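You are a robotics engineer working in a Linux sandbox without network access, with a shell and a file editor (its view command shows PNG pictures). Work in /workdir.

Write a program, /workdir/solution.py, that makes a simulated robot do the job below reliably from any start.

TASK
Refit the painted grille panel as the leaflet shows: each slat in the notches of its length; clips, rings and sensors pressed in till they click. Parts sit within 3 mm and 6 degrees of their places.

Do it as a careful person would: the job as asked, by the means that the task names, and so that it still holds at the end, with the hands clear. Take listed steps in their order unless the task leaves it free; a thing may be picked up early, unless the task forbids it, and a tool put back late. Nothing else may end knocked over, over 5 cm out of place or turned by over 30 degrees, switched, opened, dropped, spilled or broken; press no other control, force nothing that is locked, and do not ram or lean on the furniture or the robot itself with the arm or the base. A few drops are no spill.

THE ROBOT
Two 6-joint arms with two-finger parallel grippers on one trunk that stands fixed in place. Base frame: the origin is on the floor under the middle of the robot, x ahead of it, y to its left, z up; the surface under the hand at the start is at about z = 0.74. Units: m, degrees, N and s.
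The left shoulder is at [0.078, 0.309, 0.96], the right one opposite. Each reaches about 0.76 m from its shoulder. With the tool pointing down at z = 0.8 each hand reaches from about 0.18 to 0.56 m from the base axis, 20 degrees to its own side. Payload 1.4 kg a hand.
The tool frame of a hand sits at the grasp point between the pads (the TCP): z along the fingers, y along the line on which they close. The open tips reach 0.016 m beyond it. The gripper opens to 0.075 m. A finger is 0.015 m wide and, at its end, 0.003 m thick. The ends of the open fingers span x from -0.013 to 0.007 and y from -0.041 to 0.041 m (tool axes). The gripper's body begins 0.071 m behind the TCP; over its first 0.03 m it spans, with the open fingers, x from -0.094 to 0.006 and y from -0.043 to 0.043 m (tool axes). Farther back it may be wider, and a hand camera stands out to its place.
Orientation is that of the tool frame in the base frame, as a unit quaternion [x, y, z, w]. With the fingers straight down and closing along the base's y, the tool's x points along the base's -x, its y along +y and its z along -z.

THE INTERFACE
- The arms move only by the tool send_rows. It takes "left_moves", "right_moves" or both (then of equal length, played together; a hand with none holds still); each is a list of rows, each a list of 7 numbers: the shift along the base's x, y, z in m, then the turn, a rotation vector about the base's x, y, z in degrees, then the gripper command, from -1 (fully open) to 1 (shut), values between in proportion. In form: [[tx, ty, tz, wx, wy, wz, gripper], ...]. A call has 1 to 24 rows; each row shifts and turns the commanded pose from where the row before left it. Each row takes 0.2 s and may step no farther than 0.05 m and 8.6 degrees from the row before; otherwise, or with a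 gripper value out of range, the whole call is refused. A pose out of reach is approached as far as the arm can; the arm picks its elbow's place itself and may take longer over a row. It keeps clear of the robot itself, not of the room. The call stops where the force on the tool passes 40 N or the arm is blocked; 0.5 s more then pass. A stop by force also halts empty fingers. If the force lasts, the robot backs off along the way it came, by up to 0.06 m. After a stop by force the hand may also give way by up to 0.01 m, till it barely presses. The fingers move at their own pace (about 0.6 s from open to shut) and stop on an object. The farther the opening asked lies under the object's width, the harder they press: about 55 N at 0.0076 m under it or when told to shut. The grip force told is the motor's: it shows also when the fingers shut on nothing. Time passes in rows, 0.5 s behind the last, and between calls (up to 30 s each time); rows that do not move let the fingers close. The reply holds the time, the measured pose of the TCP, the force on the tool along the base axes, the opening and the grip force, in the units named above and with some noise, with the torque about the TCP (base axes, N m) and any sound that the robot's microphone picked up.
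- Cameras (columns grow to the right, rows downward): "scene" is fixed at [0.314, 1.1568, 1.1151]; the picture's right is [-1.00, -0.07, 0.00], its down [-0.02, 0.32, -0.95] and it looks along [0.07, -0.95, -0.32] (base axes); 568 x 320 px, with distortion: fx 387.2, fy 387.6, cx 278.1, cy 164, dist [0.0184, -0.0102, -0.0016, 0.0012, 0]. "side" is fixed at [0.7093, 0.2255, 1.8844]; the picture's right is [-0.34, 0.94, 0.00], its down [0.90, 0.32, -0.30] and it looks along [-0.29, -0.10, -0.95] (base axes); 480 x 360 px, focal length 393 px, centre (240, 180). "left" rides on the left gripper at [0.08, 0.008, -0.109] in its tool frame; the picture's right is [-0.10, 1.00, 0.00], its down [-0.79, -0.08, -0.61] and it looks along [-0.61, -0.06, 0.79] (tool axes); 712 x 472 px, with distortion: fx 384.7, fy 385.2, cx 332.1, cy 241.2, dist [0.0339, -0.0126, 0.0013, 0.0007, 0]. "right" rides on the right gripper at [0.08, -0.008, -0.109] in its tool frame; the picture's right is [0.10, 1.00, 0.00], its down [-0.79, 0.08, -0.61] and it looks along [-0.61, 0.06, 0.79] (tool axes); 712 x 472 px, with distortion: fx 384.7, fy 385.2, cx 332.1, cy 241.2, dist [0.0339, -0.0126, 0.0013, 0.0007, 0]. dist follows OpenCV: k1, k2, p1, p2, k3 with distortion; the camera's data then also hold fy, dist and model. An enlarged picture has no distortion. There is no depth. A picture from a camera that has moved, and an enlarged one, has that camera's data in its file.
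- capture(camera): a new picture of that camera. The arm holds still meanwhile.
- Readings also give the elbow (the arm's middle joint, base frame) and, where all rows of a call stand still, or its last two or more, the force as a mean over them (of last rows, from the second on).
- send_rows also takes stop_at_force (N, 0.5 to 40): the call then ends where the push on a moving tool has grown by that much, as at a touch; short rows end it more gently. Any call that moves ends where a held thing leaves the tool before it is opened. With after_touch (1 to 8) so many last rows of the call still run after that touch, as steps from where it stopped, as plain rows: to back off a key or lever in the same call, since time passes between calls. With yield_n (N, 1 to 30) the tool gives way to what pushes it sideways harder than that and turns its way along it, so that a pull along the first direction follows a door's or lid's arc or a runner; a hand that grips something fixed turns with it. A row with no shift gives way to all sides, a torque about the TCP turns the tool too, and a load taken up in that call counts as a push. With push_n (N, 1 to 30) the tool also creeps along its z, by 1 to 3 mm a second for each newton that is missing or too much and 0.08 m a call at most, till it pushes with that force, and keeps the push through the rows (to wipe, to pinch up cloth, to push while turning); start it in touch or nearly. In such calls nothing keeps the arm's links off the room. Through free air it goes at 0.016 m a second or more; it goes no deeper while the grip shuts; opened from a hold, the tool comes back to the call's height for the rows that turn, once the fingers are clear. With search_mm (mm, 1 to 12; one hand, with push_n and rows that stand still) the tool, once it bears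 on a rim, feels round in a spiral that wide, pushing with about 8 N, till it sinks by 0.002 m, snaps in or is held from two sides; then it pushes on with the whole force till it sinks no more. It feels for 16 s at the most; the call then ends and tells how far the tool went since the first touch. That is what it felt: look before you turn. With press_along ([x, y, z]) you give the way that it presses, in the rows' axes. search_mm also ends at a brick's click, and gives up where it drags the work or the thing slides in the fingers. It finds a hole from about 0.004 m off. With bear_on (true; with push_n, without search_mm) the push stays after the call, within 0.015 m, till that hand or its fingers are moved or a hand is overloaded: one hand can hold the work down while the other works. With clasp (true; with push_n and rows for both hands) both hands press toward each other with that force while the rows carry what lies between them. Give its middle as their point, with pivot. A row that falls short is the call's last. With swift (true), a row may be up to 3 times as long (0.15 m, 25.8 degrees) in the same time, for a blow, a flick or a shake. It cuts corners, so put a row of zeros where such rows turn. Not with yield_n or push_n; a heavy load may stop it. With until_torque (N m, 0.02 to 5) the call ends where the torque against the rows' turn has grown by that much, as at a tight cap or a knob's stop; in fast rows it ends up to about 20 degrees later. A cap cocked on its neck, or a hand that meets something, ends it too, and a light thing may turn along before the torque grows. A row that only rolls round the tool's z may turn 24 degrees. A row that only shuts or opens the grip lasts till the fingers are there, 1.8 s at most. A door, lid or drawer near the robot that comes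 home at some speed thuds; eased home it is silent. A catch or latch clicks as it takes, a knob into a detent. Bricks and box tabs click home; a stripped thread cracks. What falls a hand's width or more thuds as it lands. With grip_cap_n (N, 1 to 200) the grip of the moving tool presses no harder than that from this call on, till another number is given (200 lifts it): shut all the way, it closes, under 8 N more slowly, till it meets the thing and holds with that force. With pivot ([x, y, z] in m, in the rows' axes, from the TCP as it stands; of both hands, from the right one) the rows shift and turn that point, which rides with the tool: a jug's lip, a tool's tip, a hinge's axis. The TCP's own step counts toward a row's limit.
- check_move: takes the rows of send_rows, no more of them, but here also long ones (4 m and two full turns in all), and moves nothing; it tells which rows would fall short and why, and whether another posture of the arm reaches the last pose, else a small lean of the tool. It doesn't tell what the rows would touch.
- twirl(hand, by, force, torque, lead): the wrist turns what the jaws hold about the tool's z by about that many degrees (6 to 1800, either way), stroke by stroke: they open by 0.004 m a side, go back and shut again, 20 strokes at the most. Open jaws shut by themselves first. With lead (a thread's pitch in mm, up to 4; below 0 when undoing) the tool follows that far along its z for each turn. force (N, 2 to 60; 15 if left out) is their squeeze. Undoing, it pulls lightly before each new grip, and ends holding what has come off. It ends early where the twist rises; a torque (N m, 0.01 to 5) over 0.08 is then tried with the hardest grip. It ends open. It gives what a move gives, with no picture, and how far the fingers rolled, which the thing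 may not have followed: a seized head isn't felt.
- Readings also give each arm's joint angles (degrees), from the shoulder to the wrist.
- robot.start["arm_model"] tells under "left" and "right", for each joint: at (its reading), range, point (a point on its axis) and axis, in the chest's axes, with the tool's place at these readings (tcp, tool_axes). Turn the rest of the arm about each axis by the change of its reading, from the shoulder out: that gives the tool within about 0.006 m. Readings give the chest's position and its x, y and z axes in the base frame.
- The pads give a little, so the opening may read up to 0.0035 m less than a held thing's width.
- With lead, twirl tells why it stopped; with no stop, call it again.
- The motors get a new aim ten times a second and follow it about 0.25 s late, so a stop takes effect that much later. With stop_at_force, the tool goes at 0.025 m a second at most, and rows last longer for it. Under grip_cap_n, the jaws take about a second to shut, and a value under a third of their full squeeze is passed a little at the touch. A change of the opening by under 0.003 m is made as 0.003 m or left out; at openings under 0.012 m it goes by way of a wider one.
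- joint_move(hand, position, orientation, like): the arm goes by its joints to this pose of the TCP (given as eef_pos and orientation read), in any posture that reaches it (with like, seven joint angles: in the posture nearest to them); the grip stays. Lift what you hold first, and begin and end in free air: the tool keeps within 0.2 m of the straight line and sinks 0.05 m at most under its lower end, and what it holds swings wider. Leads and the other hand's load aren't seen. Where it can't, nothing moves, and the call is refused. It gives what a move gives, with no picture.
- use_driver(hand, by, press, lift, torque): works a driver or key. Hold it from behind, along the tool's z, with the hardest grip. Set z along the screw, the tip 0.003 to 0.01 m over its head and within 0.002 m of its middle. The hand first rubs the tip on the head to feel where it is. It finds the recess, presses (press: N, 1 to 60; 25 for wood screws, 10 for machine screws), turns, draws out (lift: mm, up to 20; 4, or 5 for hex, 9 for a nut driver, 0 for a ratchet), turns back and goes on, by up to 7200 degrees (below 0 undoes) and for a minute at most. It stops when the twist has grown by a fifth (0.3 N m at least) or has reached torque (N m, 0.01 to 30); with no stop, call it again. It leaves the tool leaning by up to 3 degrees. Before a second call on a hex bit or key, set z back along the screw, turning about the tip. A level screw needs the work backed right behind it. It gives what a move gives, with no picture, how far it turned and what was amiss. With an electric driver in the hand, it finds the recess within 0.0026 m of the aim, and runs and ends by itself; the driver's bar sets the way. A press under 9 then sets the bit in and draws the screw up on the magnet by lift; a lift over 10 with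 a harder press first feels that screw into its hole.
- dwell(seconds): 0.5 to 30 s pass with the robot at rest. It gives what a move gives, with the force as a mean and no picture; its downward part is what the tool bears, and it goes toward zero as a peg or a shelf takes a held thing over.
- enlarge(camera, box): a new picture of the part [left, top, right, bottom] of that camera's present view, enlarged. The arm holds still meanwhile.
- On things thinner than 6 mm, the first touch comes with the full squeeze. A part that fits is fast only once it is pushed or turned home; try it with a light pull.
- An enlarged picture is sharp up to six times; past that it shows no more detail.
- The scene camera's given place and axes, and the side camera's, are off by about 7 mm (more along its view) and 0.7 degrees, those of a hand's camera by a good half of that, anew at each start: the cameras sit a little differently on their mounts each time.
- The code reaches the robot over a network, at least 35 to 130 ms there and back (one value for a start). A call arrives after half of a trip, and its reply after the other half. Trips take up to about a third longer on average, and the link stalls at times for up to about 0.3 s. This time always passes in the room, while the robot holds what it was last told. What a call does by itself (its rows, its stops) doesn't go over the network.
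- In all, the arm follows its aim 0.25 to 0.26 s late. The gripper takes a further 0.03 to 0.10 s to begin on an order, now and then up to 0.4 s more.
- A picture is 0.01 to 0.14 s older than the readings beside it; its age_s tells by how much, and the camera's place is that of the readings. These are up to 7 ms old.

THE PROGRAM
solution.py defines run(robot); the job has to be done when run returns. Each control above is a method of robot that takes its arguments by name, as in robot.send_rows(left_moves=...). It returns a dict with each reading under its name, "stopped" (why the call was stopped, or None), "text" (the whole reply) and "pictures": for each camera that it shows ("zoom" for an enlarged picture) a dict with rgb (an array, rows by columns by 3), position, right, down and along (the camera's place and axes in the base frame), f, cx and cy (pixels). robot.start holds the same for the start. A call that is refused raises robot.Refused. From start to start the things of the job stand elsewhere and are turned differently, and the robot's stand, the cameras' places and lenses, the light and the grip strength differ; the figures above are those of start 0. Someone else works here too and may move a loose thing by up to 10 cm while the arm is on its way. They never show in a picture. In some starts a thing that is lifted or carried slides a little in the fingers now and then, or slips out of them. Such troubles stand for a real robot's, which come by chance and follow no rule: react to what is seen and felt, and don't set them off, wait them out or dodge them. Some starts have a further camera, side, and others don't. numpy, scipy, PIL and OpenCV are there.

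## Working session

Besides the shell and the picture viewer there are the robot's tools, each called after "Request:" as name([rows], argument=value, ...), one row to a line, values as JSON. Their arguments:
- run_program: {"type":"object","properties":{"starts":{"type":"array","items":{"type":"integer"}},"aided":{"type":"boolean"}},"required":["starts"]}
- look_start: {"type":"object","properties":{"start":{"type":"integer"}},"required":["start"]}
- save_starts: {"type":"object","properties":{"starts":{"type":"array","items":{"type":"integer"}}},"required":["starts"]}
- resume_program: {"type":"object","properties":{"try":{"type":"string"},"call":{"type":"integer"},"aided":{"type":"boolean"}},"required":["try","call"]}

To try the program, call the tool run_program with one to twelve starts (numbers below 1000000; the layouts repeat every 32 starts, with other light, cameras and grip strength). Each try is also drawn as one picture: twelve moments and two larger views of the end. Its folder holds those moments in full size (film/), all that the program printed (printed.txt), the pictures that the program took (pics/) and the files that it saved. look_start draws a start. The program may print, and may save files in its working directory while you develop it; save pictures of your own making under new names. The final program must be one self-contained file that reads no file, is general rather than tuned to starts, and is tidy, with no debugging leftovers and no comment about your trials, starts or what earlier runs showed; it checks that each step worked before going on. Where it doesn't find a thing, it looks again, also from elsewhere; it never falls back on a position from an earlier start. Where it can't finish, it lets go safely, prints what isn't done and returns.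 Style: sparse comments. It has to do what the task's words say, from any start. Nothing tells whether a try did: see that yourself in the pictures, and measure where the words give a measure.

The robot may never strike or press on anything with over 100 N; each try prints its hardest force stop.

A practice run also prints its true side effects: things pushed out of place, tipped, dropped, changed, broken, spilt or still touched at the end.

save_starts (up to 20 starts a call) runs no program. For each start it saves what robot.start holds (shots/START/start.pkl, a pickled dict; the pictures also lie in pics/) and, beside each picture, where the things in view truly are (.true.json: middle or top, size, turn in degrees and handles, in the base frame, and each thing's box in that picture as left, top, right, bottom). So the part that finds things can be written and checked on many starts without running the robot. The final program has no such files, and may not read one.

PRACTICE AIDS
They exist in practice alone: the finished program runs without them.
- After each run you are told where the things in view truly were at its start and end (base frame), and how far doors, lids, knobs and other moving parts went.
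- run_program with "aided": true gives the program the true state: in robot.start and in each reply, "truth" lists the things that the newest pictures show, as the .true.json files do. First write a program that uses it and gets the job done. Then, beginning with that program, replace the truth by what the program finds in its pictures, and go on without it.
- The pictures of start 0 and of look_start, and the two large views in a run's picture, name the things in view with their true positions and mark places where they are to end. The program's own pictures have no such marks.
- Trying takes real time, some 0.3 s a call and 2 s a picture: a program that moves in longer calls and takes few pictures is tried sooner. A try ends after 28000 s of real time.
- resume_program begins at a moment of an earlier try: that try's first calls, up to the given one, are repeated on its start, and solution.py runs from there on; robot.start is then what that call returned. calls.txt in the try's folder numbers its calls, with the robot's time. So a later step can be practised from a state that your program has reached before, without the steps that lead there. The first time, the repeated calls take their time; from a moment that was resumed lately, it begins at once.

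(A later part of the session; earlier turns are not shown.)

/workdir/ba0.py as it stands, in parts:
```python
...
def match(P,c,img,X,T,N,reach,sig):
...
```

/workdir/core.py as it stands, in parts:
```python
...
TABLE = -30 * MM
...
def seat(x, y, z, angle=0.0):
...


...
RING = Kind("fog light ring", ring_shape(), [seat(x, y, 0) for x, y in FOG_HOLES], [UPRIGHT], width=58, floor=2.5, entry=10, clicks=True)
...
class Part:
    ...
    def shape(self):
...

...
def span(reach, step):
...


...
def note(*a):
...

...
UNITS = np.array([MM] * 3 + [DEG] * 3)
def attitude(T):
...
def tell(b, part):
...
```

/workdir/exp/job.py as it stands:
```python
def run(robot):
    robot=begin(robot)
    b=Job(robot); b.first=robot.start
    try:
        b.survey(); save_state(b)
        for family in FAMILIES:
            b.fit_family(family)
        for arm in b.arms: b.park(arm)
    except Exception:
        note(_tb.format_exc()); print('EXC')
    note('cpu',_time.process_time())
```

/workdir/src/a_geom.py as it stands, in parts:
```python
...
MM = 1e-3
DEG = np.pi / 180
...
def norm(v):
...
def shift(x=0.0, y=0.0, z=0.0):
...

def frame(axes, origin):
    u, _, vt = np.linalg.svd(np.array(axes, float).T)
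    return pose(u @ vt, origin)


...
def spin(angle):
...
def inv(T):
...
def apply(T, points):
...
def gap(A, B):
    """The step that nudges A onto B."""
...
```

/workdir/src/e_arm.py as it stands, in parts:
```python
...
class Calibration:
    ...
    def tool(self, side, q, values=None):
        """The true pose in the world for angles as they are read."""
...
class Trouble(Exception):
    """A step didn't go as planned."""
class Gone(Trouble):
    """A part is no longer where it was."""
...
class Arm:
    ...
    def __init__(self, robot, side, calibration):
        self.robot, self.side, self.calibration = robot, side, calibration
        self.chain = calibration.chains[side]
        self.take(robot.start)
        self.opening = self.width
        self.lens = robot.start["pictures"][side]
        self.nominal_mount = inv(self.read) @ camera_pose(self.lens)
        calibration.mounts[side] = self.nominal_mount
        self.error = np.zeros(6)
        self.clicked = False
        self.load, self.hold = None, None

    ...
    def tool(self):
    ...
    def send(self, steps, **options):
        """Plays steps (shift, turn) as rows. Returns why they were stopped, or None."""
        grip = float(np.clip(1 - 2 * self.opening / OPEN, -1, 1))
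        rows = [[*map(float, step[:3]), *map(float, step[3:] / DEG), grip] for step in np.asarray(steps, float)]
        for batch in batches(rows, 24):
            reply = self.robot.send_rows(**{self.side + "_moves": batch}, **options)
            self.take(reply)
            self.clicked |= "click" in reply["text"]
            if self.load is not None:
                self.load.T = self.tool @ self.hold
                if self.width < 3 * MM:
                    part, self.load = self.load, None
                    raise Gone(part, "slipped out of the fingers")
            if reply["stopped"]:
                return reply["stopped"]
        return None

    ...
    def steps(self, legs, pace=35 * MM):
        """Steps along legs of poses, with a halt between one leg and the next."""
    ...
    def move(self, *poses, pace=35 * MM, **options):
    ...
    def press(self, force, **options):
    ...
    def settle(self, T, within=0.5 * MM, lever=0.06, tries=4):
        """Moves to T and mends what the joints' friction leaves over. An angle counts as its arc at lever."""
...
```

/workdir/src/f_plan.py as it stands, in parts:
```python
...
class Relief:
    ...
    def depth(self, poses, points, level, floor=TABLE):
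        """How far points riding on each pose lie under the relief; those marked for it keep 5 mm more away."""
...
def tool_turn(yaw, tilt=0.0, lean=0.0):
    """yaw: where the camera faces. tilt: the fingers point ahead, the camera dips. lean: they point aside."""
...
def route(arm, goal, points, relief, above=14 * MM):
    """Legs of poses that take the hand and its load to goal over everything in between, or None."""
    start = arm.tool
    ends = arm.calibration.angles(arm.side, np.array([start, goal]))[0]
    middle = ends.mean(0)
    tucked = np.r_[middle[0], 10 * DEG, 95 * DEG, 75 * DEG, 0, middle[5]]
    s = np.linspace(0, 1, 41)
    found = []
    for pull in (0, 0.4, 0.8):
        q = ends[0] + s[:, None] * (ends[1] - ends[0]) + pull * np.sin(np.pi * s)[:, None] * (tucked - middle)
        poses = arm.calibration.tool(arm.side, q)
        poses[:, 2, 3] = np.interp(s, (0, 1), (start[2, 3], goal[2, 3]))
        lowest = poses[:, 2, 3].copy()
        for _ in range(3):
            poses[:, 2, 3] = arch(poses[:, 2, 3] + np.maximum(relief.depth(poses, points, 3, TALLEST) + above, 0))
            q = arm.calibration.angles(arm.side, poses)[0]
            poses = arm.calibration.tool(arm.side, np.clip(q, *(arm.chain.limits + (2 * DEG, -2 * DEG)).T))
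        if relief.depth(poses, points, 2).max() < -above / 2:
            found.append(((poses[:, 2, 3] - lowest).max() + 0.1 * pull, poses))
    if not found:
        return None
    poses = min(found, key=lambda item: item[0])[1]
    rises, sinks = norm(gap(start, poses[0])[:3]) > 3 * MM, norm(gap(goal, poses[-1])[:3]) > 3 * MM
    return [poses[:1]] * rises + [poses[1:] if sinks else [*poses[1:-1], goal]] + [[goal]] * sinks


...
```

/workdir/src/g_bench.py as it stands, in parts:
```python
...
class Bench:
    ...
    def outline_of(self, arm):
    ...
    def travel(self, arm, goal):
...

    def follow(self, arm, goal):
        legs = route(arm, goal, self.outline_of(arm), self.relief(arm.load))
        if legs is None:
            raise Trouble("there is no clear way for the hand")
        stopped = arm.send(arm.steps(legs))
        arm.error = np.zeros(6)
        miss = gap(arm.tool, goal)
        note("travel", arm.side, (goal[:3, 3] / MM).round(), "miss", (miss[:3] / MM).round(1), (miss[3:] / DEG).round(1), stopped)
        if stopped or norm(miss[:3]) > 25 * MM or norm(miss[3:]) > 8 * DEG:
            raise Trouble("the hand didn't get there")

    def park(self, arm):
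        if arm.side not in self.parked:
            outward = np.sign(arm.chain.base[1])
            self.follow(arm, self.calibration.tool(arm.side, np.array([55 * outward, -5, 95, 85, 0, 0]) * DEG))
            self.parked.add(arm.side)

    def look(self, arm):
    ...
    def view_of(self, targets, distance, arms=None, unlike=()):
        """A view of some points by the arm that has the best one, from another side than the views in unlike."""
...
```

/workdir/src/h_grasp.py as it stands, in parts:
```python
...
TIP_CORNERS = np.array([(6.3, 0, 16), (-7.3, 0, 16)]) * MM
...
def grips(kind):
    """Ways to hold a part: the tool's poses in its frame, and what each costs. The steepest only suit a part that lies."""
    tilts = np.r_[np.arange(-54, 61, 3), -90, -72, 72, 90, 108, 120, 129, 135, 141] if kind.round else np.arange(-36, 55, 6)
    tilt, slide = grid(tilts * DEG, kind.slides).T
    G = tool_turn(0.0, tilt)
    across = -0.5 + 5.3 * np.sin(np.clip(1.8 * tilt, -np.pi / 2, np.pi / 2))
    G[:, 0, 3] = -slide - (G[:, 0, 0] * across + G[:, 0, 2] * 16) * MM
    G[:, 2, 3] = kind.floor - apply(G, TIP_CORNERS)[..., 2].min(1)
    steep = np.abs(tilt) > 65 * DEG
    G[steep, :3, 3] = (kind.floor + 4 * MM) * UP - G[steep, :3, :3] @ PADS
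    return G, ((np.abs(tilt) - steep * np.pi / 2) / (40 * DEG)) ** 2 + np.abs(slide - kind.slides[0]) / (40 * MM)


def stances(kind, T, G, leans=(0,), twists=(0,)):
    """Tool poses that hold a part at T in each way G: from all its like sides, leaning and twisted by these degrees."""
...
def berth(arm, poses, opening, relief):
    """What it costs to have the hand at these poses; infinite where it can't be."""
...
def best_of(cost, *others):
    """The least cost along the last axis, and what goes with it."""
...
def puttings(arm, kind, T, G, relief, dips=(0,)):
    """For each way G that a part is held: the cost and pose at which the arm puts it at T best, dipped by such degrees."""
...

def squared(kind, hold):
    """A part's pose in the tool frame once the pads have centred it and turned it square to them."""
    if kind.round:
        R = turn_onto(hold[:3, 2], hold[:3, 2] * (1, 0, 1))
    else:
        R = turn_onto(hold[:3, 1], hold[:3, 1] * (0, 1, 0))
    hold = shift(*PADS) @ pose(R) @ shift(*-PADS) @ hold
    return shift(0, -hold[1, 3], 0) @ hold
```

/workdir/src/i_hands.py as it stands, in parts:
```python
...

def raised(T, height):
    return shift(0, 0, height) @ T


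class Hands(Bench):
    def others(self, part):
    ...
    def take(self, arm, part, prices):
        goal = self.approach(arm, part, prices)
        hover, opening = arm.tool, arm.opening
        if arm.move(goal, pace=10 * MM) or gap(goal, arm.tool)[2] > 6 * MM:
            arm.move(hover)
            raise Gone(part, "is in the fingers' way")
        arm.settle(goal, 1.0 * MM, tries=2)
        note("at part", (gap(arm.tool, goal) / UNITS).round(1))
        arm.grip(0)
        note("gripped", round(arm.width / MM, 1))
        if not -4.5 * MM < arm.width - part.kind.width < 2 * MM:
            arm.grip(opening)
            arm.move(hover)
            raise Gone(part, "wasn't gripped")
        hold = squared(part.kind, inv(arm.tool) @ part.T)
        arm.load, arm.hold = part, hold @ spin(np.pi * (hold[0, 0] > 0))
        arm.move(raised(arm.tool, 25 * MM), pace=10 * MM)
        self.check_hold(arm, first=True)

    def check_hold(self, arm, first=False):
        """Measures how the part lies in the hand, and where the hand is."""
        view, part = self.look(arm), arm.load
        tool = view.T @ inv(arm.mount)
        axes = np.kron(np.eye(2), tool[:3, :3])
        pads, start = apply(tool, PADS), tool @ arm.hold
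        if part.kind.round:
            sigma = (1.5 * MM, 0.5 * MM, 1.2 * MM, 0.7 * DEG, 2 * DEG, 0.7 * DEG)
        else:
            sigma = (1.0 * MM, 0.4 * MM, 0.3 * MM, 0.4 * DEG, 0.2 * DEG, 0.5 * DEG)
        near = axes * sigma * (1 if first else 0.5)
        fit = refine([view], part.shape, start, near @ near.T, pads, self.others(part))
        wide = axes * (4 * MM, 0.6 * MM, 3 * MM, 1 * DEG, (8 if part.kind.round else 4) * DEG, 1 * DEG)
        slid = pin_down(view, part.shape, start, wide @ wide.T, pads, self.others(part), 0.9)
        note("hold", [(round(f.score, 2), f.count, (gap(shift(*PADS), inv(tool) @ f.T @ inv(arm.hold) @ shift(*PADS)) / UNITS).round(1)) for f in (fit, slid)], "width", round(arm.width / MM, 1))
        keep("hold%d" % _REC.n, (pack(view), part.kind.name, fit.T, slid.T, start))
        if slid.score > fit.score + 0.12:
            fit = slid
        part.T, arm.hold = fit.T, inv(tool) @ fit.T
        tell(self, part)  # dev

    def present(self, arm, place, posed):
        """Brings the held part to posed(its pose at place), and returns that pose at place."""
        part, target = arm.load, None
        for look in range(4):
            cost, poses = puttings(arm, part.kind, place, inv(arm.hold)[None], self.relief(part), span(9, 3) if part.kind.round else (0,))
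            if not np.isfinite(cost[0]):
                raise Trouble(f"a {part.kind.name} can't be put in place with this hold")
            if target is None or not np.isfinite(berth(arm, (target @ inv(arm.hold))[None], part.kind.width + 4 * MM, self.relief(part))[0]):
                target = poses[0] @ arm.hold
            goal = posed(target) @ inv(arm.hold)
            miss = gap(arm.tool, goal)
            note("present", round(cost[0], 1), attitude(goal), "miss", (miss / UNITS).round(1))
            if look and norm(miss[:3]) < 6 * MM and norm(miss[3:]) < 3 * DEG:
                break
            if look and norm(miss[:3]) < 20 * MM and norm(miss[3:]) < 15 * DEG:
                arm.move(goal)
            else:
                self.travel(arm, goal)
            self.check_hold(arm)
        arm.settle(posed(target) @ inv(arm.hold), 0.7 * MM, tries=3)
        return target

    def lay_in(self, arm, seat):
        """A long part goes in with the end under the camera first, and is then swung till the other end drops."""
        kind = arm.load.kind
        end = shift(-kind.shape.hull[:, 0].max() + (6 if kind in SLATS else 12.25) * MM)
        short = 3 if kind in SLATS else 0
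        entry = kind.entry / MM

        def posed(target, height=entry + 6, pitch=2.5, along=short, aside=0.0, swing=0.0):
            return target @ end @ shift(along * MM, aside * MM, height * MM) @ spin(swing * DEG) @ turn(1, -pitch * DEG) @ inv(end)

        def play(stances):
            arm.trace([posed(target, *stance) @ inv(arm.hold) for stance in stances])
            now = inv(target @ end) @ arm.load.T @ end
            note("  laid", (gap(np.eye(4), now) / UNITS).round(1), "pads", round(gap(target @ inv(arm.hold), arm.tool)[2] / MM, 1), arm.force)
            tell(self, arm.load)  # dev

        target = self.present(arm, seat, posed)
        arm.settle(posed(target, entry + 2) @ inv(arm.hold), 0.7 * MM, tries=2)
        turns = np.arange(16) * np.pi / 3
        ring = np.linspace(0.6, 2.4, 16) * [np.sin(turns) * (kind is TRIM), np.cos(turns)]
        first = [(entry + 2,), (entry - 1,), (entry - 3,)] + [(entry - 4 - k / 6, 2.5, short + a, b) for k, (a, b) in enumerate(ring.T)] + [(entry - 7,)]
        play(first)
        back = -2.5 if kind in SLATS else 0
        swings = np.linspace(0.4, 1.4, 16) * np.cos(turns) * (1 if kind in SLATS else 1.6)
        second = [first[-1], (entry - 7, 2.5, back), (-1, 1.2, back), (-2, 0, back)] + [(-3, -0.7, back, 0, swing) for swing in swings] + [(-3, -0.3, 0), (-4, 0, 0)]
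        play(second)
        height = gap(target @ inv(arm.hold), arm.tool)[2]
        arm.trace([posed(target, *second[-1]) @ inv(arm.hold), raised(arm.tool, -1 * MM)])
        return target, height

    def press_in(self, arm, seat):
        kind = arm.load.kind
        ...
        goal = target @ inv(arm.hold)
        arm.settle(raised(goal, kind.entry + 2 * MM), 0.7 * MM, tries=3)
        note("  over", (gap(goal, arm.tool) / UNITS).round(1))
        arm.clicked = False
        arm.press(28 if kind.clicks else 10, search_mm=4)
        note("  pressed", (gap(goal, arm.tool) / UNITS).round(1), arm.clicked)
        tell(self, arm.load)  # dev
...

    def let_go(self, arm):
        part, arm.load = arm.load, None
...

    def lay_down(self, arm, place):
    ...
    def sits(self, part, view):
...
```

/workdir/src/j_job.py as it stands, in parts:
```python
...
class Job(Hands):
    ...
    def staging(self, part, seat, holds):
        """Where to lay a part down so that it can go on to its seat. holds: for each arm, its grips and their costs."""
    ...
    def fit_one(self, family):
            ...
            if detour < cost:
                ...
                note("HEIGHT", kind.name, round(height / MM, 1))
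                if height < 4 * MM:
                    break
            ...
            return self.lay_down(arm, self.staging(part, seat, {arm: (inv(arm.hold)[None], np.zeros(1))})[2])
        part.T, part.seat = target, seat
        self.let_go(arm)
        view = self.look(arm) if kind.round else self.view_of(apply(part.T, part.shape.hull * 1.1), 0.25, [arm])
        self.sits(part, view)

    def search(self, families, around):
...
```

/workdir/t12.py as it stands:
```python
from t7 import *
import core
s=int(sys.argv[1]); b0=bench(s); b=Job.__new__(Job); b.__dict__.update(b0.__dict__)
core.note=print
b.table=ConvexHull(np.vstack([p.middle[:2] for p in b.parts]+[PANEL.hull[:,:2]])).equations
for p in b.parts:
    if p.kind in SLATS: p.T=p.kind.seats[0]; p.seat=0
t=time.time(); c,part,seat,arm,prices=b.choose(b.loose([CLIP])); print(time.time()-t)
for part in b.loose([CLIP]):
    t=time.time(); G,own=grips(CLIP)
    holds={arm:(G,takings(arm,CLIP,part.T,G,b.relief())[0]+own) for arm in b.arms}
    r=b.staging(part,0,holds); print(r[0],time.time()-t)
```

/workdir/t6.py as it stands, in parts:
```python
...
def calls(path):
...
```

```bash
cd /workdir && cat > lg.sh <<'E'
#!/bin/bash
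# lg.sh run from to [pattern to drop]
awk -v a=$2 -v b=$3 '{ if (match($0,/^\[[0-9]+/)) n=substr($0,2,RLENGTH-1)+0; if (n>=a && n<=b) print }' runs/$1/log.txt | grep -v -E "${4:-travel|locate|paint}" | sed -E 's/np.float64//g; s/array//g; s/ +/ /g; s/\[ /[/g; s/ \]/]/g; s/\. /.0 /g' | cut -c1-${W:-200}
E
chmod +x lg.sh; tail -n 22 runs/012_start0/log.txt | cut -c1-200; ./lg.sh 012_start1 48 100
```

```text
[33 61s] travel right [ -39. -115.   89.] miss [  4.2  71.5 -12.6] [-39.3  -4.7 142.5] None
[33 61s] Traceback (most recent call last):
  File "solution.py", line 2023, in run
    b.survey(); save_state(b)
    ~~~~~~~~^^
  File "solution.py", line 1481, in survey
    views += self.calibrate(arm) if arm is self.arms[1] else []
             ~~~~~~~~~~~~~~^^^^^
  File "solution.py", line 1454, in calibrate
    views.append(self.view_of((0, near, 0), (0.33, 0.3, 0.24, 0.3)[len(views) % 4], [arm], views))
                 ~~~~~~~~~~~~^^^^^^^^^^^^^^^^^^^^^^^^^^^^^^^^^^^^^^^^^^^^^^^^^^^^^^^^^^^^^^^^^^^^
  File "solution.py", line 1403, in view_of
    self.travel(arm, T)
    ~~~~~~~~~~~^^^^^^^^
  File "solution.py", line 1339, in travel
    self.follow(arm, goal)
    ~~~~~~~~~~~^^^^^^^^^^^
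  File "solution.py", line 1350, in follow
    raise Trouble("the hand didn't get there")
<run_path>.Trouble: the hand didn't get there

[33 61s] cpu 6.87468726
[52 90s] stock [('long slat', 0.83, -216, -170), ('short sla', 0.83, -216, 95), ('longest s', 0.82, -148, 99), ('shortest ', 0.8, -172, -168), ('side trim', 0.92, -67, -311), ('side trim', 0.84, -77, 
[54 103s] identify [('long slat', 0.74, (1.0)), ('short slat', 0.62, (1.0)), ('shortest slat', 0.61, (1.0)), ('longest slat', (0.55), (1.0))]
[54 103s] costs [[0.2]] 0 0 0
[54 103s] take left long slat cost 0.2 tilt (6, 0, -86) miss [119.4 -502.9 -185.6 -1.8 -1.6 -141.6]
[57 113s] spot long slat 0.65 (0.73, 0.88, 76) moved [0.5 -0.8 -0.] False
[57 113s] take left long slat cost 0.4 tilt (6, -1, -86) miss [3.4 1.1 -2.1 0.2 0.6 0.2]
[60 116s] at part [-0.5 -0.1 0.6 -0.1 -0.2 -0.]
[61 117s] gripped 9.5
[63 118s] hold [(0.92, 50, ([0.3, 0.3, 0.3, 0.3, -0.2, -0.1])), (0.92, 50, ([0.1, 0.1, 1.7, 0.1, 0.1, -0.]))] width 9.5
[63 118s] truth-est [-3.9 -6.2 -0.4] z 0.774 tilt 1 est 1.7 yaw -1.5
[63 118s] present 0.0 (8, 0, -90) miss [232.8 167.7 14.9 -2.9 -1.5 -4.]
[65 122s] hold [(0.79, 31, ([-0.0 , -0.1, 0.0 , -0.0 , -0.0 , 0.1])), (0.82, 30, ([0.7, 0.1, -1.9, 0.8, 3.9, 0.5]))] width 9.5
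[65 122s] truth-est [-0.0 -12.4 1.6] z 0.794 tilt 3 est 2.6 yaw -1.6
[65 122s] present 0.0 (8, 0, -90) miss [0.4 -0.6 -1.4 0.2 0.3 -0.2]
[71 130s] laid [3.9 1.8 2.9 0.4 -2.9 -0.2] pads 5.7 [-2.5 0.6 -0.9]
[71 130s] truth-est [-1.5 -12.1 1.5] z 0.78 tilt 3 est 2.8 yaw -1.2
[72 135s] laid [-1.2 2.0 -1.0 0.6 0.2 -0.1] pads -1.2 [3.8 -2.6 5.6]
[72 135s] truth-est [-1.7 -13.5 2.1] z 0.771 tilt 1 est 0.4 yaw -1.3
[73 136s] HEIGHT long slat -1.2
[77 143s] SITS long slat 0.57 63 1.0 0.99 off 2.8 [-0.5 0.1 2.3 0.1 3.3 -0.] True
[77 143s] truth-est [-0.1 -12.2 0.7] z 0.771 tilt 0 est 0.3 yaw -1.4
[79 145s] identify [('short slat', (0.43), (1.0)), ('long slat', (0.43), (1.0)), ('longest slat', (0.35), (1.0)), ('shortest slat', (0.34), (1.0))]
[81 147s] identify [('short slat', 0.74, (1.0)), ('shortest slat', 0.63, (1.0)), ('long slat', 0.58, (1.0)), ('longest slat', (0.45), (1.0))]
[81 147s] costs [[0.4]] 0 0 0
[81 147s] take left short slat cost 0.4 tilt (0, 0, -90) miss [-4.6 50.0 -93.0 -7.4 -8.2 -89.4]
[83 151s] spot short slat 0.59 (0.7, 0.84, 65) moved [0.3 -1.8 -0.1] True
[83 151s] take left short slat cost 0.5 tilt (0, -1, -89) miss [3.7 -2.4 -1.4 0.1 -0.1 0.4]
[88 156s] at part [0.4 0.5 0.3 0.1 0.2 0.]
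[89 157s] gripped 9.5
[91 158s] hold [(0.68, 56, ([-0.0 , 0.2, 0.1, 0.4, 0.0 , -0.3])), (0.87, 54, ([1.1, -0.1, 1.6, 1.4, 5.2, 0.4]))] width 9.5
[91 158s] truth-est [3.8 -7.1 5.4] z 0.775 tilt 0 est 5.8 yaw -1.4
[91 158s] present 0.2 (8, 1, -90) miss [204.0 -94.5 15.5 -7.8 -2.0 -0.1]
[93 161s] hold [(0.81, 30, ([-0.0 , -0.1, -0.0 , 0.0 , 0.0 , 0.1])), (0.82, 33, ([0.3, 0.1, -1.7, 0.0 , -0.4, 0.1]))] width 9.5
[93 161s] truth-est [0.9 -11.5 6.5] z 0.798 tilt 8 est 2.4 yaw -1.2
[93 161s] present 0.2 (8, 1, -90) miss [0.8 0.2 -1.3 -0.1 0.5 0.2]
[99 170s] laid [2.8 1.1 3.4 0.3 -2.5 0.] pads 5.8 [-3.8 0.8 2.1]
[99 170s] truth-est [-0.1 -10.9 7.3] z 0.785 tilt 8 est 2.5 yaw -0.5
[100 175s] laid [-0.4 0.8 0.1 0.4 0.8 -0.4] pads -0.6 [0.1 -2.3 6.3]
[100 175s] truth-est [0.0 -11.4 6.4] z 0.775 tilt 3 est 0.8 yaw -1.1
```

```bash
cd /workdir && W=330 ./lg.sh 012_start1 180 300
```

```text
[182 305s] at part [0.4 0.2 -0.9 -0.2 0.3 0.1]
[183 306s] gripped 16.7
[185 308s] hold [(0.67, 63, ([-0.3, -0.5, -0.1, 0.1, 0.0 , 0.])), (0.71, 63, ([-0.1, -0.3, -1.1, -0.2, -0.3, 0.1]))] width 16.7
[185 308s] truth-est [6.4 -13.6 2.] z 0.77 tilt 0 est 0.3 yaw -1.7
[185 308s] present 1.2 (33, 0, 14) miss [54.3 -194.8 20.5 1.7 -1.5 -57.4]
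[187 311s] hold [(0.8, 63, ([-0.0 , 0.0 , 0.0 , 0.1, -0.0 , 0.2])), (0.85, 63, ([-0.7, 0.1, 0.2, 0.1, -1.3, -0.]))] width 16.7
[187 311s] truth-est [1.2 -10.3 4.2] z 0.793 tilt 2 est 1.8 yaw -1.0
[187 311s] present 1.2 (33, 0, 14) miss [1.7 2.5 0.1 0.0 -0.3 0.3]
[191 318s] laid [1.6 -0.5 -1.3 -0.1 -2.7 -0.2] pads -0.1 [2.3 -0.3 -0.1]
[191 318s] truth-est [0.8 -9.7 3.] z 0.779 tilt 1 est 2.4 yaw -1.1
[192 323s] laid [3.0 0.0 -1.7 -0.1 -0.4 -0.5] pads -1.5 [0.2 -0.9 5.7]
[192 323s] truth-est [1.2 -10.4 4.8] z 0.778 tilt 0 est 0.1 yaw -0.8
[193 324s] HEIGHT side trim -1.5
[197 331s] SITS side trim 0.88 141 1.0 0.88 off 2.0 [0.5 0.4 -0.6 0.2 -1.0 -0.2] True
[197 331s] truth-est [4.2 -10.3 3.5] z 0.778 tilt 0 est 0.4 yaw -1.3
[197 331s] costs [[inf, inf, inf, inf], [6.7, 9.2, 5.0, 9.7], [2.7, 11.6, 2.7, 3.0], [inf, inf, 12.9, inf]] 2 0 1
[197 331s] take right push clip cost 2.7 tilt (-30, 0, 32) miss [173.3 243.7 -186.5 8.0 39.8 80.7]
[200 339s] spot push clip 0.86 (0.86, 1.0, 71) moved [-1.5 -0.2 3.1] False
[200 339s] take right push clip cost 2.8 tilt (-30, 0, 33) miss [-2.8 -1.5 2.0 -0.2 0.3 0.6]
[204 343s] at part [0.9 0.3 0.3 -0.1 0.0 0.]
[205 344s] gripped 17.4
[207 345s] hold [(0.93, 49, ([0.2, 0.0 , -0.1, -0.3, 2.2, 0.4])), (0.95, 48, ([0.1, -0.0 , 0.0 , -0.4, 2.4, 0.6]))] width 17.4
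[207 345s] truth-est [-6.0 -5.4 1.9] z 0.772 tilt 90 est 89.9 yaw 
[207 345s] present 1.2 (59, -1, 11) miss [105.2 445.2 27.8 32.3 -84.1 -17.9]
[209 350s] hold [(0.87, 48, ([-0.1, -0.0 , 0.2, -0.1, -0.0 , 0.1])), (0.86, 47, ([-0.2, -0.1, 0.4, -0.2, 0.0 , 0.3]))] width 17.4
[209 350s] truth-est [6.3 -9.1 3.7] z 0.798 tilt 1 est 0.8 yaw 
[209 350s] present 1.2 (59, -1, 11) miss [-2.6 1.2 -2.4 0.8 0.2 -0.4]
[211 352s] over [-0.5 -0.2 15.8 -0.0 -0.1 -0.1]
[212 363s] press 28 {'search_mm': 4} ['the right tool went since the first touch: [-0.0064, -0.0001, -0.0122]', 'stopped in row 4 (right hand): it sank and bears again, or is held from two sides; the commanded pose is now the measured one'] [-1.9 0.1 8.6]
[212 363s] pressed [-3.0 0.1 1.1 5.9 -9.0 -4.5] False
[212 363s] truth-est [4.7 -9.0 4.9] z 0.779 tilt 3 est 10.4 yaw 
[212 363s] HEIGHT push clip 1.1
[215 365s] SITS push clip 0.85 35 1.0 0.81 off 2.9 [-0.5 1.3 2.2 -0.7 1.7 -0.] True
[215 365s] truth-est [4.5 -8.4 6.4] z 0.777 tilt 0 est 0.5 yaw 
[215 365s] costs [[inf, inf, inf], [9.2, 5.0, 9.7], [inf, 12.9, inf]] 1 1 0
[215 365s] take left push clip cost 5.0 tilt (37, 8, -121) miss [210.1 -583.7 -186.1 -15.6 -49.3 -165.7]
[220 380s] spot push clip 0.9 (0.9, 1.0, 49) moved [-0.6 0.2 0.7] False
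[220 380s] take left push clip cost 3.4 tilt (37, 0, -114) miss [4.5 -5.6 0.6 3.8 6.9 0.6]
[224 385s] at part [0.6 0.0 0.4 0.2 0.1 -0.1]
[225 386s] gripped 17.4
[227 387s] hold [(0.94, 21, ([-0.3, 0.3, -0.7, -0.1, 0.0 , -0.1])), (0.94, 22, ([0.2, 0.4, -1.6, -0.2, 1.0 , -0.3]))] width 17.4
[227 387s] truth-est [-3.6 -9.2 2.2] z 0.772 tilt 90 est 85.2 yaw 
[227 387s] present 10.7 (-39, 0, -130) miss [64.4 103.1 33.1 64.7 -40.5 -13.4]
[229 391s] hold [(0.85, 20, ([0.0 , -0.1, -0.0 , -0.0 , 0.3, 0.])), (0.79, 19, ([1.0 , 0.1, -1.7, 0.1, 3.3, 0.1]))] width 17.4
[229 391s] truth-est [-0.4 -8.3 1.7] z 0.796 tilt 14 est 9.5 yaw 
[229 391s] present 14.2 (-39, 0, -150) miss [-0.4 3.8 -2.5 0.3 -0.0 -20.4]
[231 394s] hold [(0.92, 18, ([0.0 , -0.1, -0.0 , 0.0 , 0.2, 0.])), (0.8, 17, ([0.8, 0.1, -1.3, 0.1, 2.6, 0.1]))] width 17.4
[231 394s] truth-est [-0.4 -8.9 2.1] z 0.794 tilt 14 est 9.2 yaw 
[231 394s] put back: a push clip can't be put in place with this hold
[231 394s] staging left 168 inf 2.0 [-194.0 -271.]
[231 394s] Traceback (most recent call last):
 File "solution.py", line 1864, in fit_one
 target, height = self.press_in(arm, kind.seats[seat]) if kind.round else self.lay_in(arm, kind.seats[seat])
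 ~~~~~~~~~~~~~^^^^^^^^^^^^^^^^^^^^^^^
 File "solution.py", line 1752, in press_in
 target = self.present(arm, seat, lambda target: raised(target, kind.entry + 7 * MM))
 File "solution.py", line 1704, in present
 raise Trouble(f"a {part.kind.name} can't be put in place with this hold")
<run_path>.Trouble: a push clip can't be put in place with this hold

During handling of the above exception, another exception occurred:

Traceback (most recent call last):
 File "solution.py", line 2025, in run
 b.fit_family(family)
 ~~~~~~~~~~~~^^^^^^^^
 File "solution.py", line 1898, in fit_family
 self.fit_one(family)
 ~~~~~~~~~~~~^^^^^^^^
 File "solution.py", line 1875, in fit_one
 return self.lay_down(arm, self.staging(part, seat, {arm: (inv(arm.hold)[None], np.zeros(1))})[2])
 ~~~~~~~~~~~~~^^^^^^^^^^^^^^^^^^^^^^^^^^^^^^^^^^^^^^^^^^^^^^^^^^^^^^^^^^^^^^^^^^^^^^^^^^^^^
 File "solution.py", line 1770, in lay_down
 target = self.present(arm, place, lambda target: raised(target, 20 * MM))
 File "solution.py", line 1704, in present
 raise Trouble(f"a {part.kind.name} can't be put in place with this hold")
<run_path>.Trouble: a push clip can't be put in place with this hold

[231 394s] cpu 36.885552851
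```

```bash
cd /workdir && python3 sh.py 012_start1 tmp/a.png 3 520 spot200:g hold209:g seat215:g spot220:g hold227:g hold231:g; grep travel runs/012_start0/log.txt | tail -n 5; python3 - <<'E'
from t6 import *
C=calls('/workdir/runs/012_start0/calls.pkl')
for n in (31,32,33):
    name,k,r=C[n]; print(n,name,[ (a,len(b)) for a,b in k.items()], r.get('right_joint angles'), r['stopped'], [l for l in r['text'].splitlines() if not l.startswith(('left_','right_','chest'))])
print(C[0][2]['arm_model']['right']['range'])
E
```

```text
[29 52s] travel left [-287.  288.  211.] miss [0.9 0.5 0.4] [ 0.5 -0.2 -0.6] None
[30 57s] travel right [  14. -187.  111.] miss [0.3 0.5 0.1] [ 0.1  0.3 -0.2] None
[33 61s] travel right [ -39. -115.   89.] miss [  4.2  71.5 -12.6] [-39.3  -4.7 142.5] None
    self.travel(arm, T)
  File "solution.py", line 1339, in travel
31 capture [('camera', 5)] None None ['taken']
32 send_rows [('right_moves', 24)] [34.8, 70.7, 0.0, 18.5, 87.1, 81.4, 27.7] None ['time: 60.5', 'right hand out of reach, approached as far as the arm can: row 12 (row 12: joint 4 at its end (1 is at the shoulder); short by 0.004 m and 3.0 degrees)', "right joints allow a turn about the tool's z of: [90.0, 0.0]"]
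33 send_rows [('right_moves', 9)] [35.0, 70.6, 0.0, 18.9, 86.9, 81.8, 27.2] None ['time: 61.2', 'right hand out of reach, approached as far as the arm can: row 1 (row 1: joint 4 at its end (1 is at the shoulder); short by 0.002 m and 6.0 degrees)', "right joints allow a turn about the tool's z of: [90.0, 0.0]"]
[[-148.0, 173.0], [-88.0, 118.0], [0.0, 0.0], [2.0, 175.0], [-88.0, 88.0], [2.0, 178.0], [-118.0, 118.0]]
```

View /workdir/tmp/a.png

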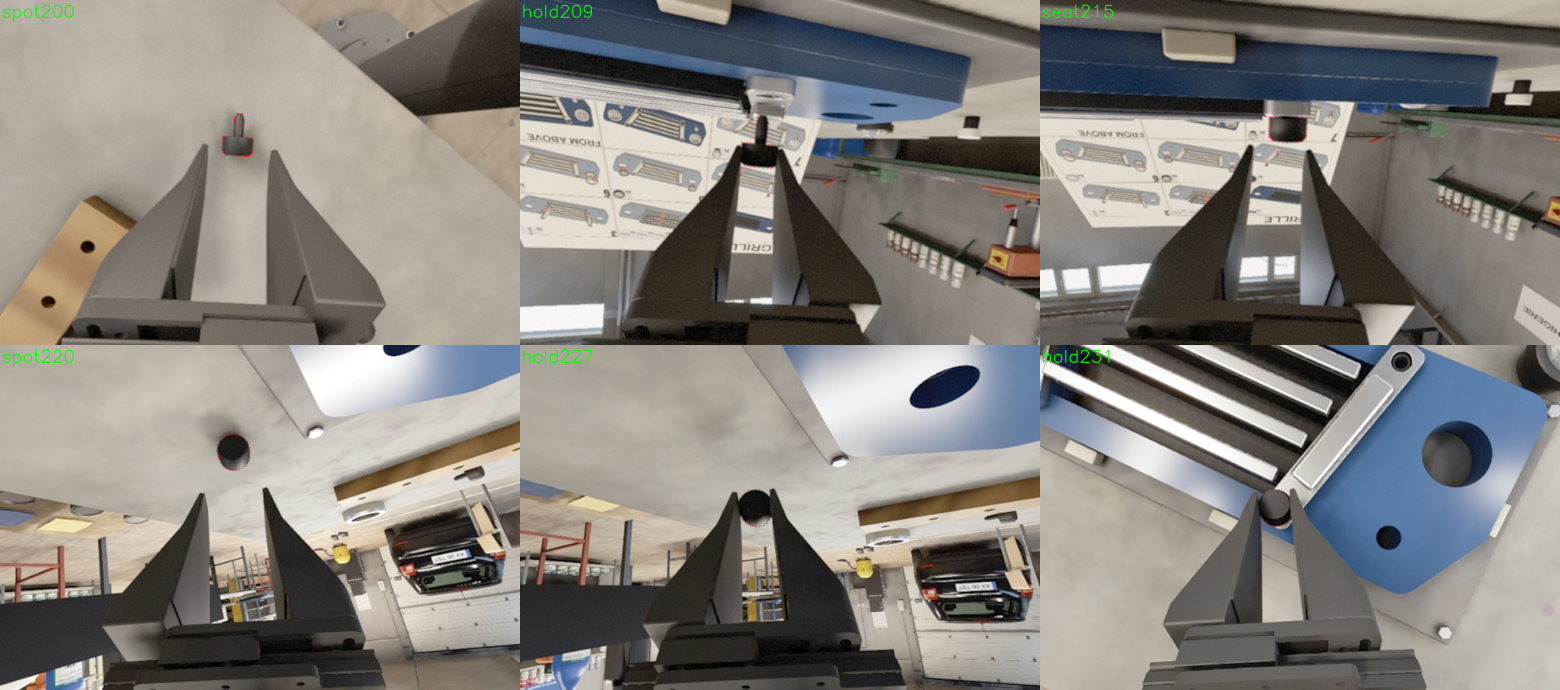

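```bash
cd /workdir && cat > ed.py <<'E'
def sub(f,a,b,n=1):
    f='/workdir/'+f
    s=open(f).read(); assert a in s,(f,a); open(f,'w').write(s.replace(a,b) if n==0 else s.replace(a,b,n))
def func(f,name,new):
    """Replace a function or method by name."""
    import re
    f='/workdir/'+f
    s=open(f).read(); m=re.search(r'^( *)def '+name+r'\(',s,re.M); assert m,(f,name)
    ind=len(m[1]); e=re.search(r'\n+(?= {0,%d}[^ \n])'%ind,s[m.end():])
    end=m.end()+e.start() if e else len(s.rstrip('\n'))
    open(f,'w').write(s[:m.start()]+new.strip('\n')+s[end:])
E
python3 - <<'E'
from ed import *
sub('src/e_arm.py','''            if reply["stopped"]:
                return reply["stopped"]
''','''            if reply["stopped"] or "out of reach" in reply["text"]:
                return reply["stopped"] or "out of reach"
''')
sub('src/f_plan.py','''            poses = arm.calibration.tool(arm.side, np.clip(q, *(arm.chain.limits + (2 * DEG, -2 * DEG)).T))
        if relief.depth(poses, points, 2).max() < -above / 2:
            found.append(((poses[:, 2, 3] - lowest).max() + 0.1 * pull, poses))''','''            poses = arm.calibration.tool(arm.side, np.clip(q, low, high))
        if relief.depth(poses, points, 2).max() < -above / 2:
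            found.append(((poses[:, 2, 3] - lowest).max() + 0.1 * pull + 0.5 * np.maximum(low - q, q - high).max().clip(0), poses))''')
sub('src/f_plan.py','''    s = np.linspace(0, 1, 41)
''','''    low, high = (arm.chain.limits + (5 * DEG, -5 * DEG)).T
    low[2] = 12 * DEG
    s = np.linspace(0, 1, 41)
''')
func('src/g_bench.py','follow','''
    def follow(self, arm, goal):
        for _ in range(3):
            legs = route(arm, goal, self.outline_of(arm), self.relief(arm.load))
            if legs is None:
                raise Trouble("there is no clear way for the hand")
            stopped = arm.send(arm.steps(legs))
            arm.error = np.zeros(6)
            miss = gap(arm.tool, goal)
            note("travel", arm.side, (goal[:3, 3] / MM).round(), "miss", (miss[:3] / MM).round(1), (miss[3:] / DEG).round(1), stopped)
            if norm(miss[:3]) < 15 * MM and norm(miss[3:]) < 6 * DEG:
                return
            note("SHORT", stopped)
            if stopped not in (None, "out of reach"):
                arm.move(raised(arm.tool, 30 * MM))
        raise Trouble("the hand didn't get there")
''')
sub('src/i_hands.py','''def raised(T, height):
    return shift(0, 0, height) @ T


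''','')
sub('src/a_geom.py','''def frame(''','''def raised(T, height):
    return shift(0, 0, height) @ T


def frame(''')
f='src/h_grasp.py'
sub(f,'''/ (40 * DEG)) ** 2 + np.abs(slide - kind.slides[0]) / (40 * MM)''','''/ (40 * DEG)) ** 2 + np.abs(slide - kind.slides[0]) / (40 * MM) + 2.5 * (tilt < -25 * DEG)''')
sub(f,'''def squared(''','''def pushings(arm, part, relief):
    """The cost and pose at which the arm's fingertips bear best on a part's top, and their opening."""
    opening = 45 * MM if part.kind is RING else 0.0
    tilt = np.arange(-15, 36, 5) * DEG
    G = tool_turn(0.0, tilt)
    G[:, 0, 3] = -(G[:, 0, 0] * (-0.5 + np.clip(tilt / (2 * DEG), -5, 5)) + G[:, 0, 2] * 16) * MM
    G[:, 2, 3] = part.shape.hull[:, 2].max() - apply(G, TIP_CORNERS)[..., 2].min(1)
    poses = stances(part.kind, part.T, G)[0]
    cost = berth(arm, poses, opening, relief) + (tilt[:, None] / (15 * DEG)) ** 2
    return *best_of(cost.ravel(), poses.reshape(-1, 4, 4)), opening


def squared(''')
f='src/i_hands.py'
sub(f,'''        arm.load, arm.hold = part, hold @ spin(np.pi * (hold[0, 0] > 0))
''','''        arm.load, arm.hold, arm.origin = part, hold @ spin(np.pi * (hold[0, 0] > 0)), arm.tool
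''')
sub('src/e_arm.py','self.load, self.hold = None, None','self.load, self.hold, self.origin = None, None, None')
sub(f,'''        if slid.score > fit.score + 0.12:
''','''        if fit.score < 0.6 and slid.score > fit.score + 0.2:
            note("SLID")
''')
func(f,'present','''
    def present(self, arm, place, posed):
        """Brings the held part to posed(its pose at place), and returns that pose at place."""
        part, target = arm.load, None
        relief = self.relief(part)
        for look in range(4):
            if target is None or np.isinf(berth(arm, raised(target, 3.5 * MM)[None] @ inv(arm.hold), part.kind.width + 4 * MM, relief)[0]):
                cost, poses = puttings(arm, part.kind, raised(place, 2.5 * MM), inv(arm.hold)[None], relief, span(9, 3) if part.kind.round else (0,))
                note("put", round(cost[0], 1), attitude(poses[0]))
                if np.isinf(cost[0]):
                    raise Trouble(f"a {part.kind.name} can't be put in place with this hold")
                target = raised(poses[0] @ arm.hold, -2.5 * MM)
                foot = np.array([0, 0, part.kind.entry / 2])
                target = shift(*apply(place, foot) - apply(target, foot)) @ target
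            goal = posed(target) @ inv(arm.hold)
            miss = gap(arm.tool, goal)
            note("present", "miss", (miss / UNITS).round(1))
            if look and norm(miss[:3]) < 6 * MM and norm(miss[3:]) < 3 * DEG:
                break
            if look and norm(miss[:3]) < 20 * MM and norm(miss[3:]) < 15 * DEG:
                arm.move(goal)
            else:
                self.travel(arm, goal)
            self.check_hold(arm)
        return target
''')
sub(f,'''                foot = np.array([0, 0, part.kind.entry / 2])
                target = shift(*apply(place, foot) - apply(target, foot)) @ target
''','''                target = shift(*place[:3, 3] - target[:3, 3]) @ target
''')
sub(f,'''        arm.settle(posed(target, entry + 2) @ inv(arm.hold), 0.7 * MM, tries=2)
''','''        arm.move(posed(target, entry + 4) @ inv(arm.hold))
        arm.settle(posed(target, entry + 2) @ inv(arm.hold), 0.7 * MM, tries=3)
''')
sub(f,'''        arm.settle(raised(goal, kind.entry + 2 * MM), 0.7 * MM, tries=3)
''','''        arm.move(raised(goal, kind.entry + 4 * MM))
        arm.settle(raised(goal, kind.entry + 2 * MM), 0.7 * MM, tries=3)
''')
sub(f,'arm.press(28 if kind.clicks else 10, search_mm=4)','arm.press(8, search_mm=4)')
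sub(f,'''    def let_go(''','''    def push_home(self, part):
        """Presses on a part that stands in its seat. Returns whether it clicked."""
        relief = self.relief(part)
        options = [(*pushings(arm, part, relief), arm) for arm in self.arms]
        cost, goal, opening, arm = min(options, key=lambda option: option[0] + (option[3].side in self.parked))
        note("push", arm.side, round(cost, 1), attitude(goal))
        arm.opening = opening
        self.travel(arm, raised(goal, 20 * MM))
        self.sits(part, self.look(arm))
        arm.move(raised(goal, 8 * MM))
        arm.settle(raised(goal, 6 * MM), 0.8 * MM, tries=2)
        arm.clicked = False
        arm.press(27)
        note("  pushed", (gap(goal, arm.tool) / UNITS).round(1), arm.clicked)
        tell(self, part)  # dev
        arm.move(raised(goal, 20 * MM), pace=10 * MM)
        self.sits(part, self.look(arm))
        return arm.clicked

    def put_back(self, arm):
        """Lays the held part down where it was taken."""
        part = arm.load
        self.travel(arm, raised(arm.origin, 30 * MM))
        sunk = TABLE - apply(arm.origin @ arm.hold, part.shape.hull)[:, 2].min()
        arm.move(raised(arm.origin, max(sunk, 0) + 4 * MM), pace=8 * MM)
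        arm.move(raised(arm.origin, max(sunk, 0)), pace=2 * MM)
        self.let_go(arm)

    def let_go(''')
f='src/j_job.py'
sub(f,'''            return self.lay_down(arm, self.staging(part, seat, {arm: (inv(arm.hold)[None], np.zeros(1))})[2])
''','''            self.put_back(arm)
            raise Gone(part, "was put back")
''')
sub(f,'if height < 4 * MM:','if height < (6 if kind.clicks else 4) * MM:')
sub(f,'''        view = self.look(arm) if kind.round else self.view_of(apply(part.T, part.shape.hull * 1.1), 0.25, [arm])
''','''        if kind.clicks:
            return self.push_home(part)
        view = self.look(arm) if kind.round else self.view_of(apply(part.T, part.shape.hull * 1.1), 0.25, [arm])
''')
sub(f,'part.T, part.seat = target, seat','part.T, part.seat = kind.seats[seat], seat')
E
python3 build.py exp/job.py && python3 t12.py 0 | head -n 3
```

```text
costs [[3.0, inf, 2.0, 2.0], [7.5, 7.7, 7.5, inf], [6.6, inf, 6.1, 6.1], [4.7, 4.9, 4.6, 4.8]] 0 3 1
0.4940762519836426
staging left 168 inf 1.8 [-220.  -32.]
```

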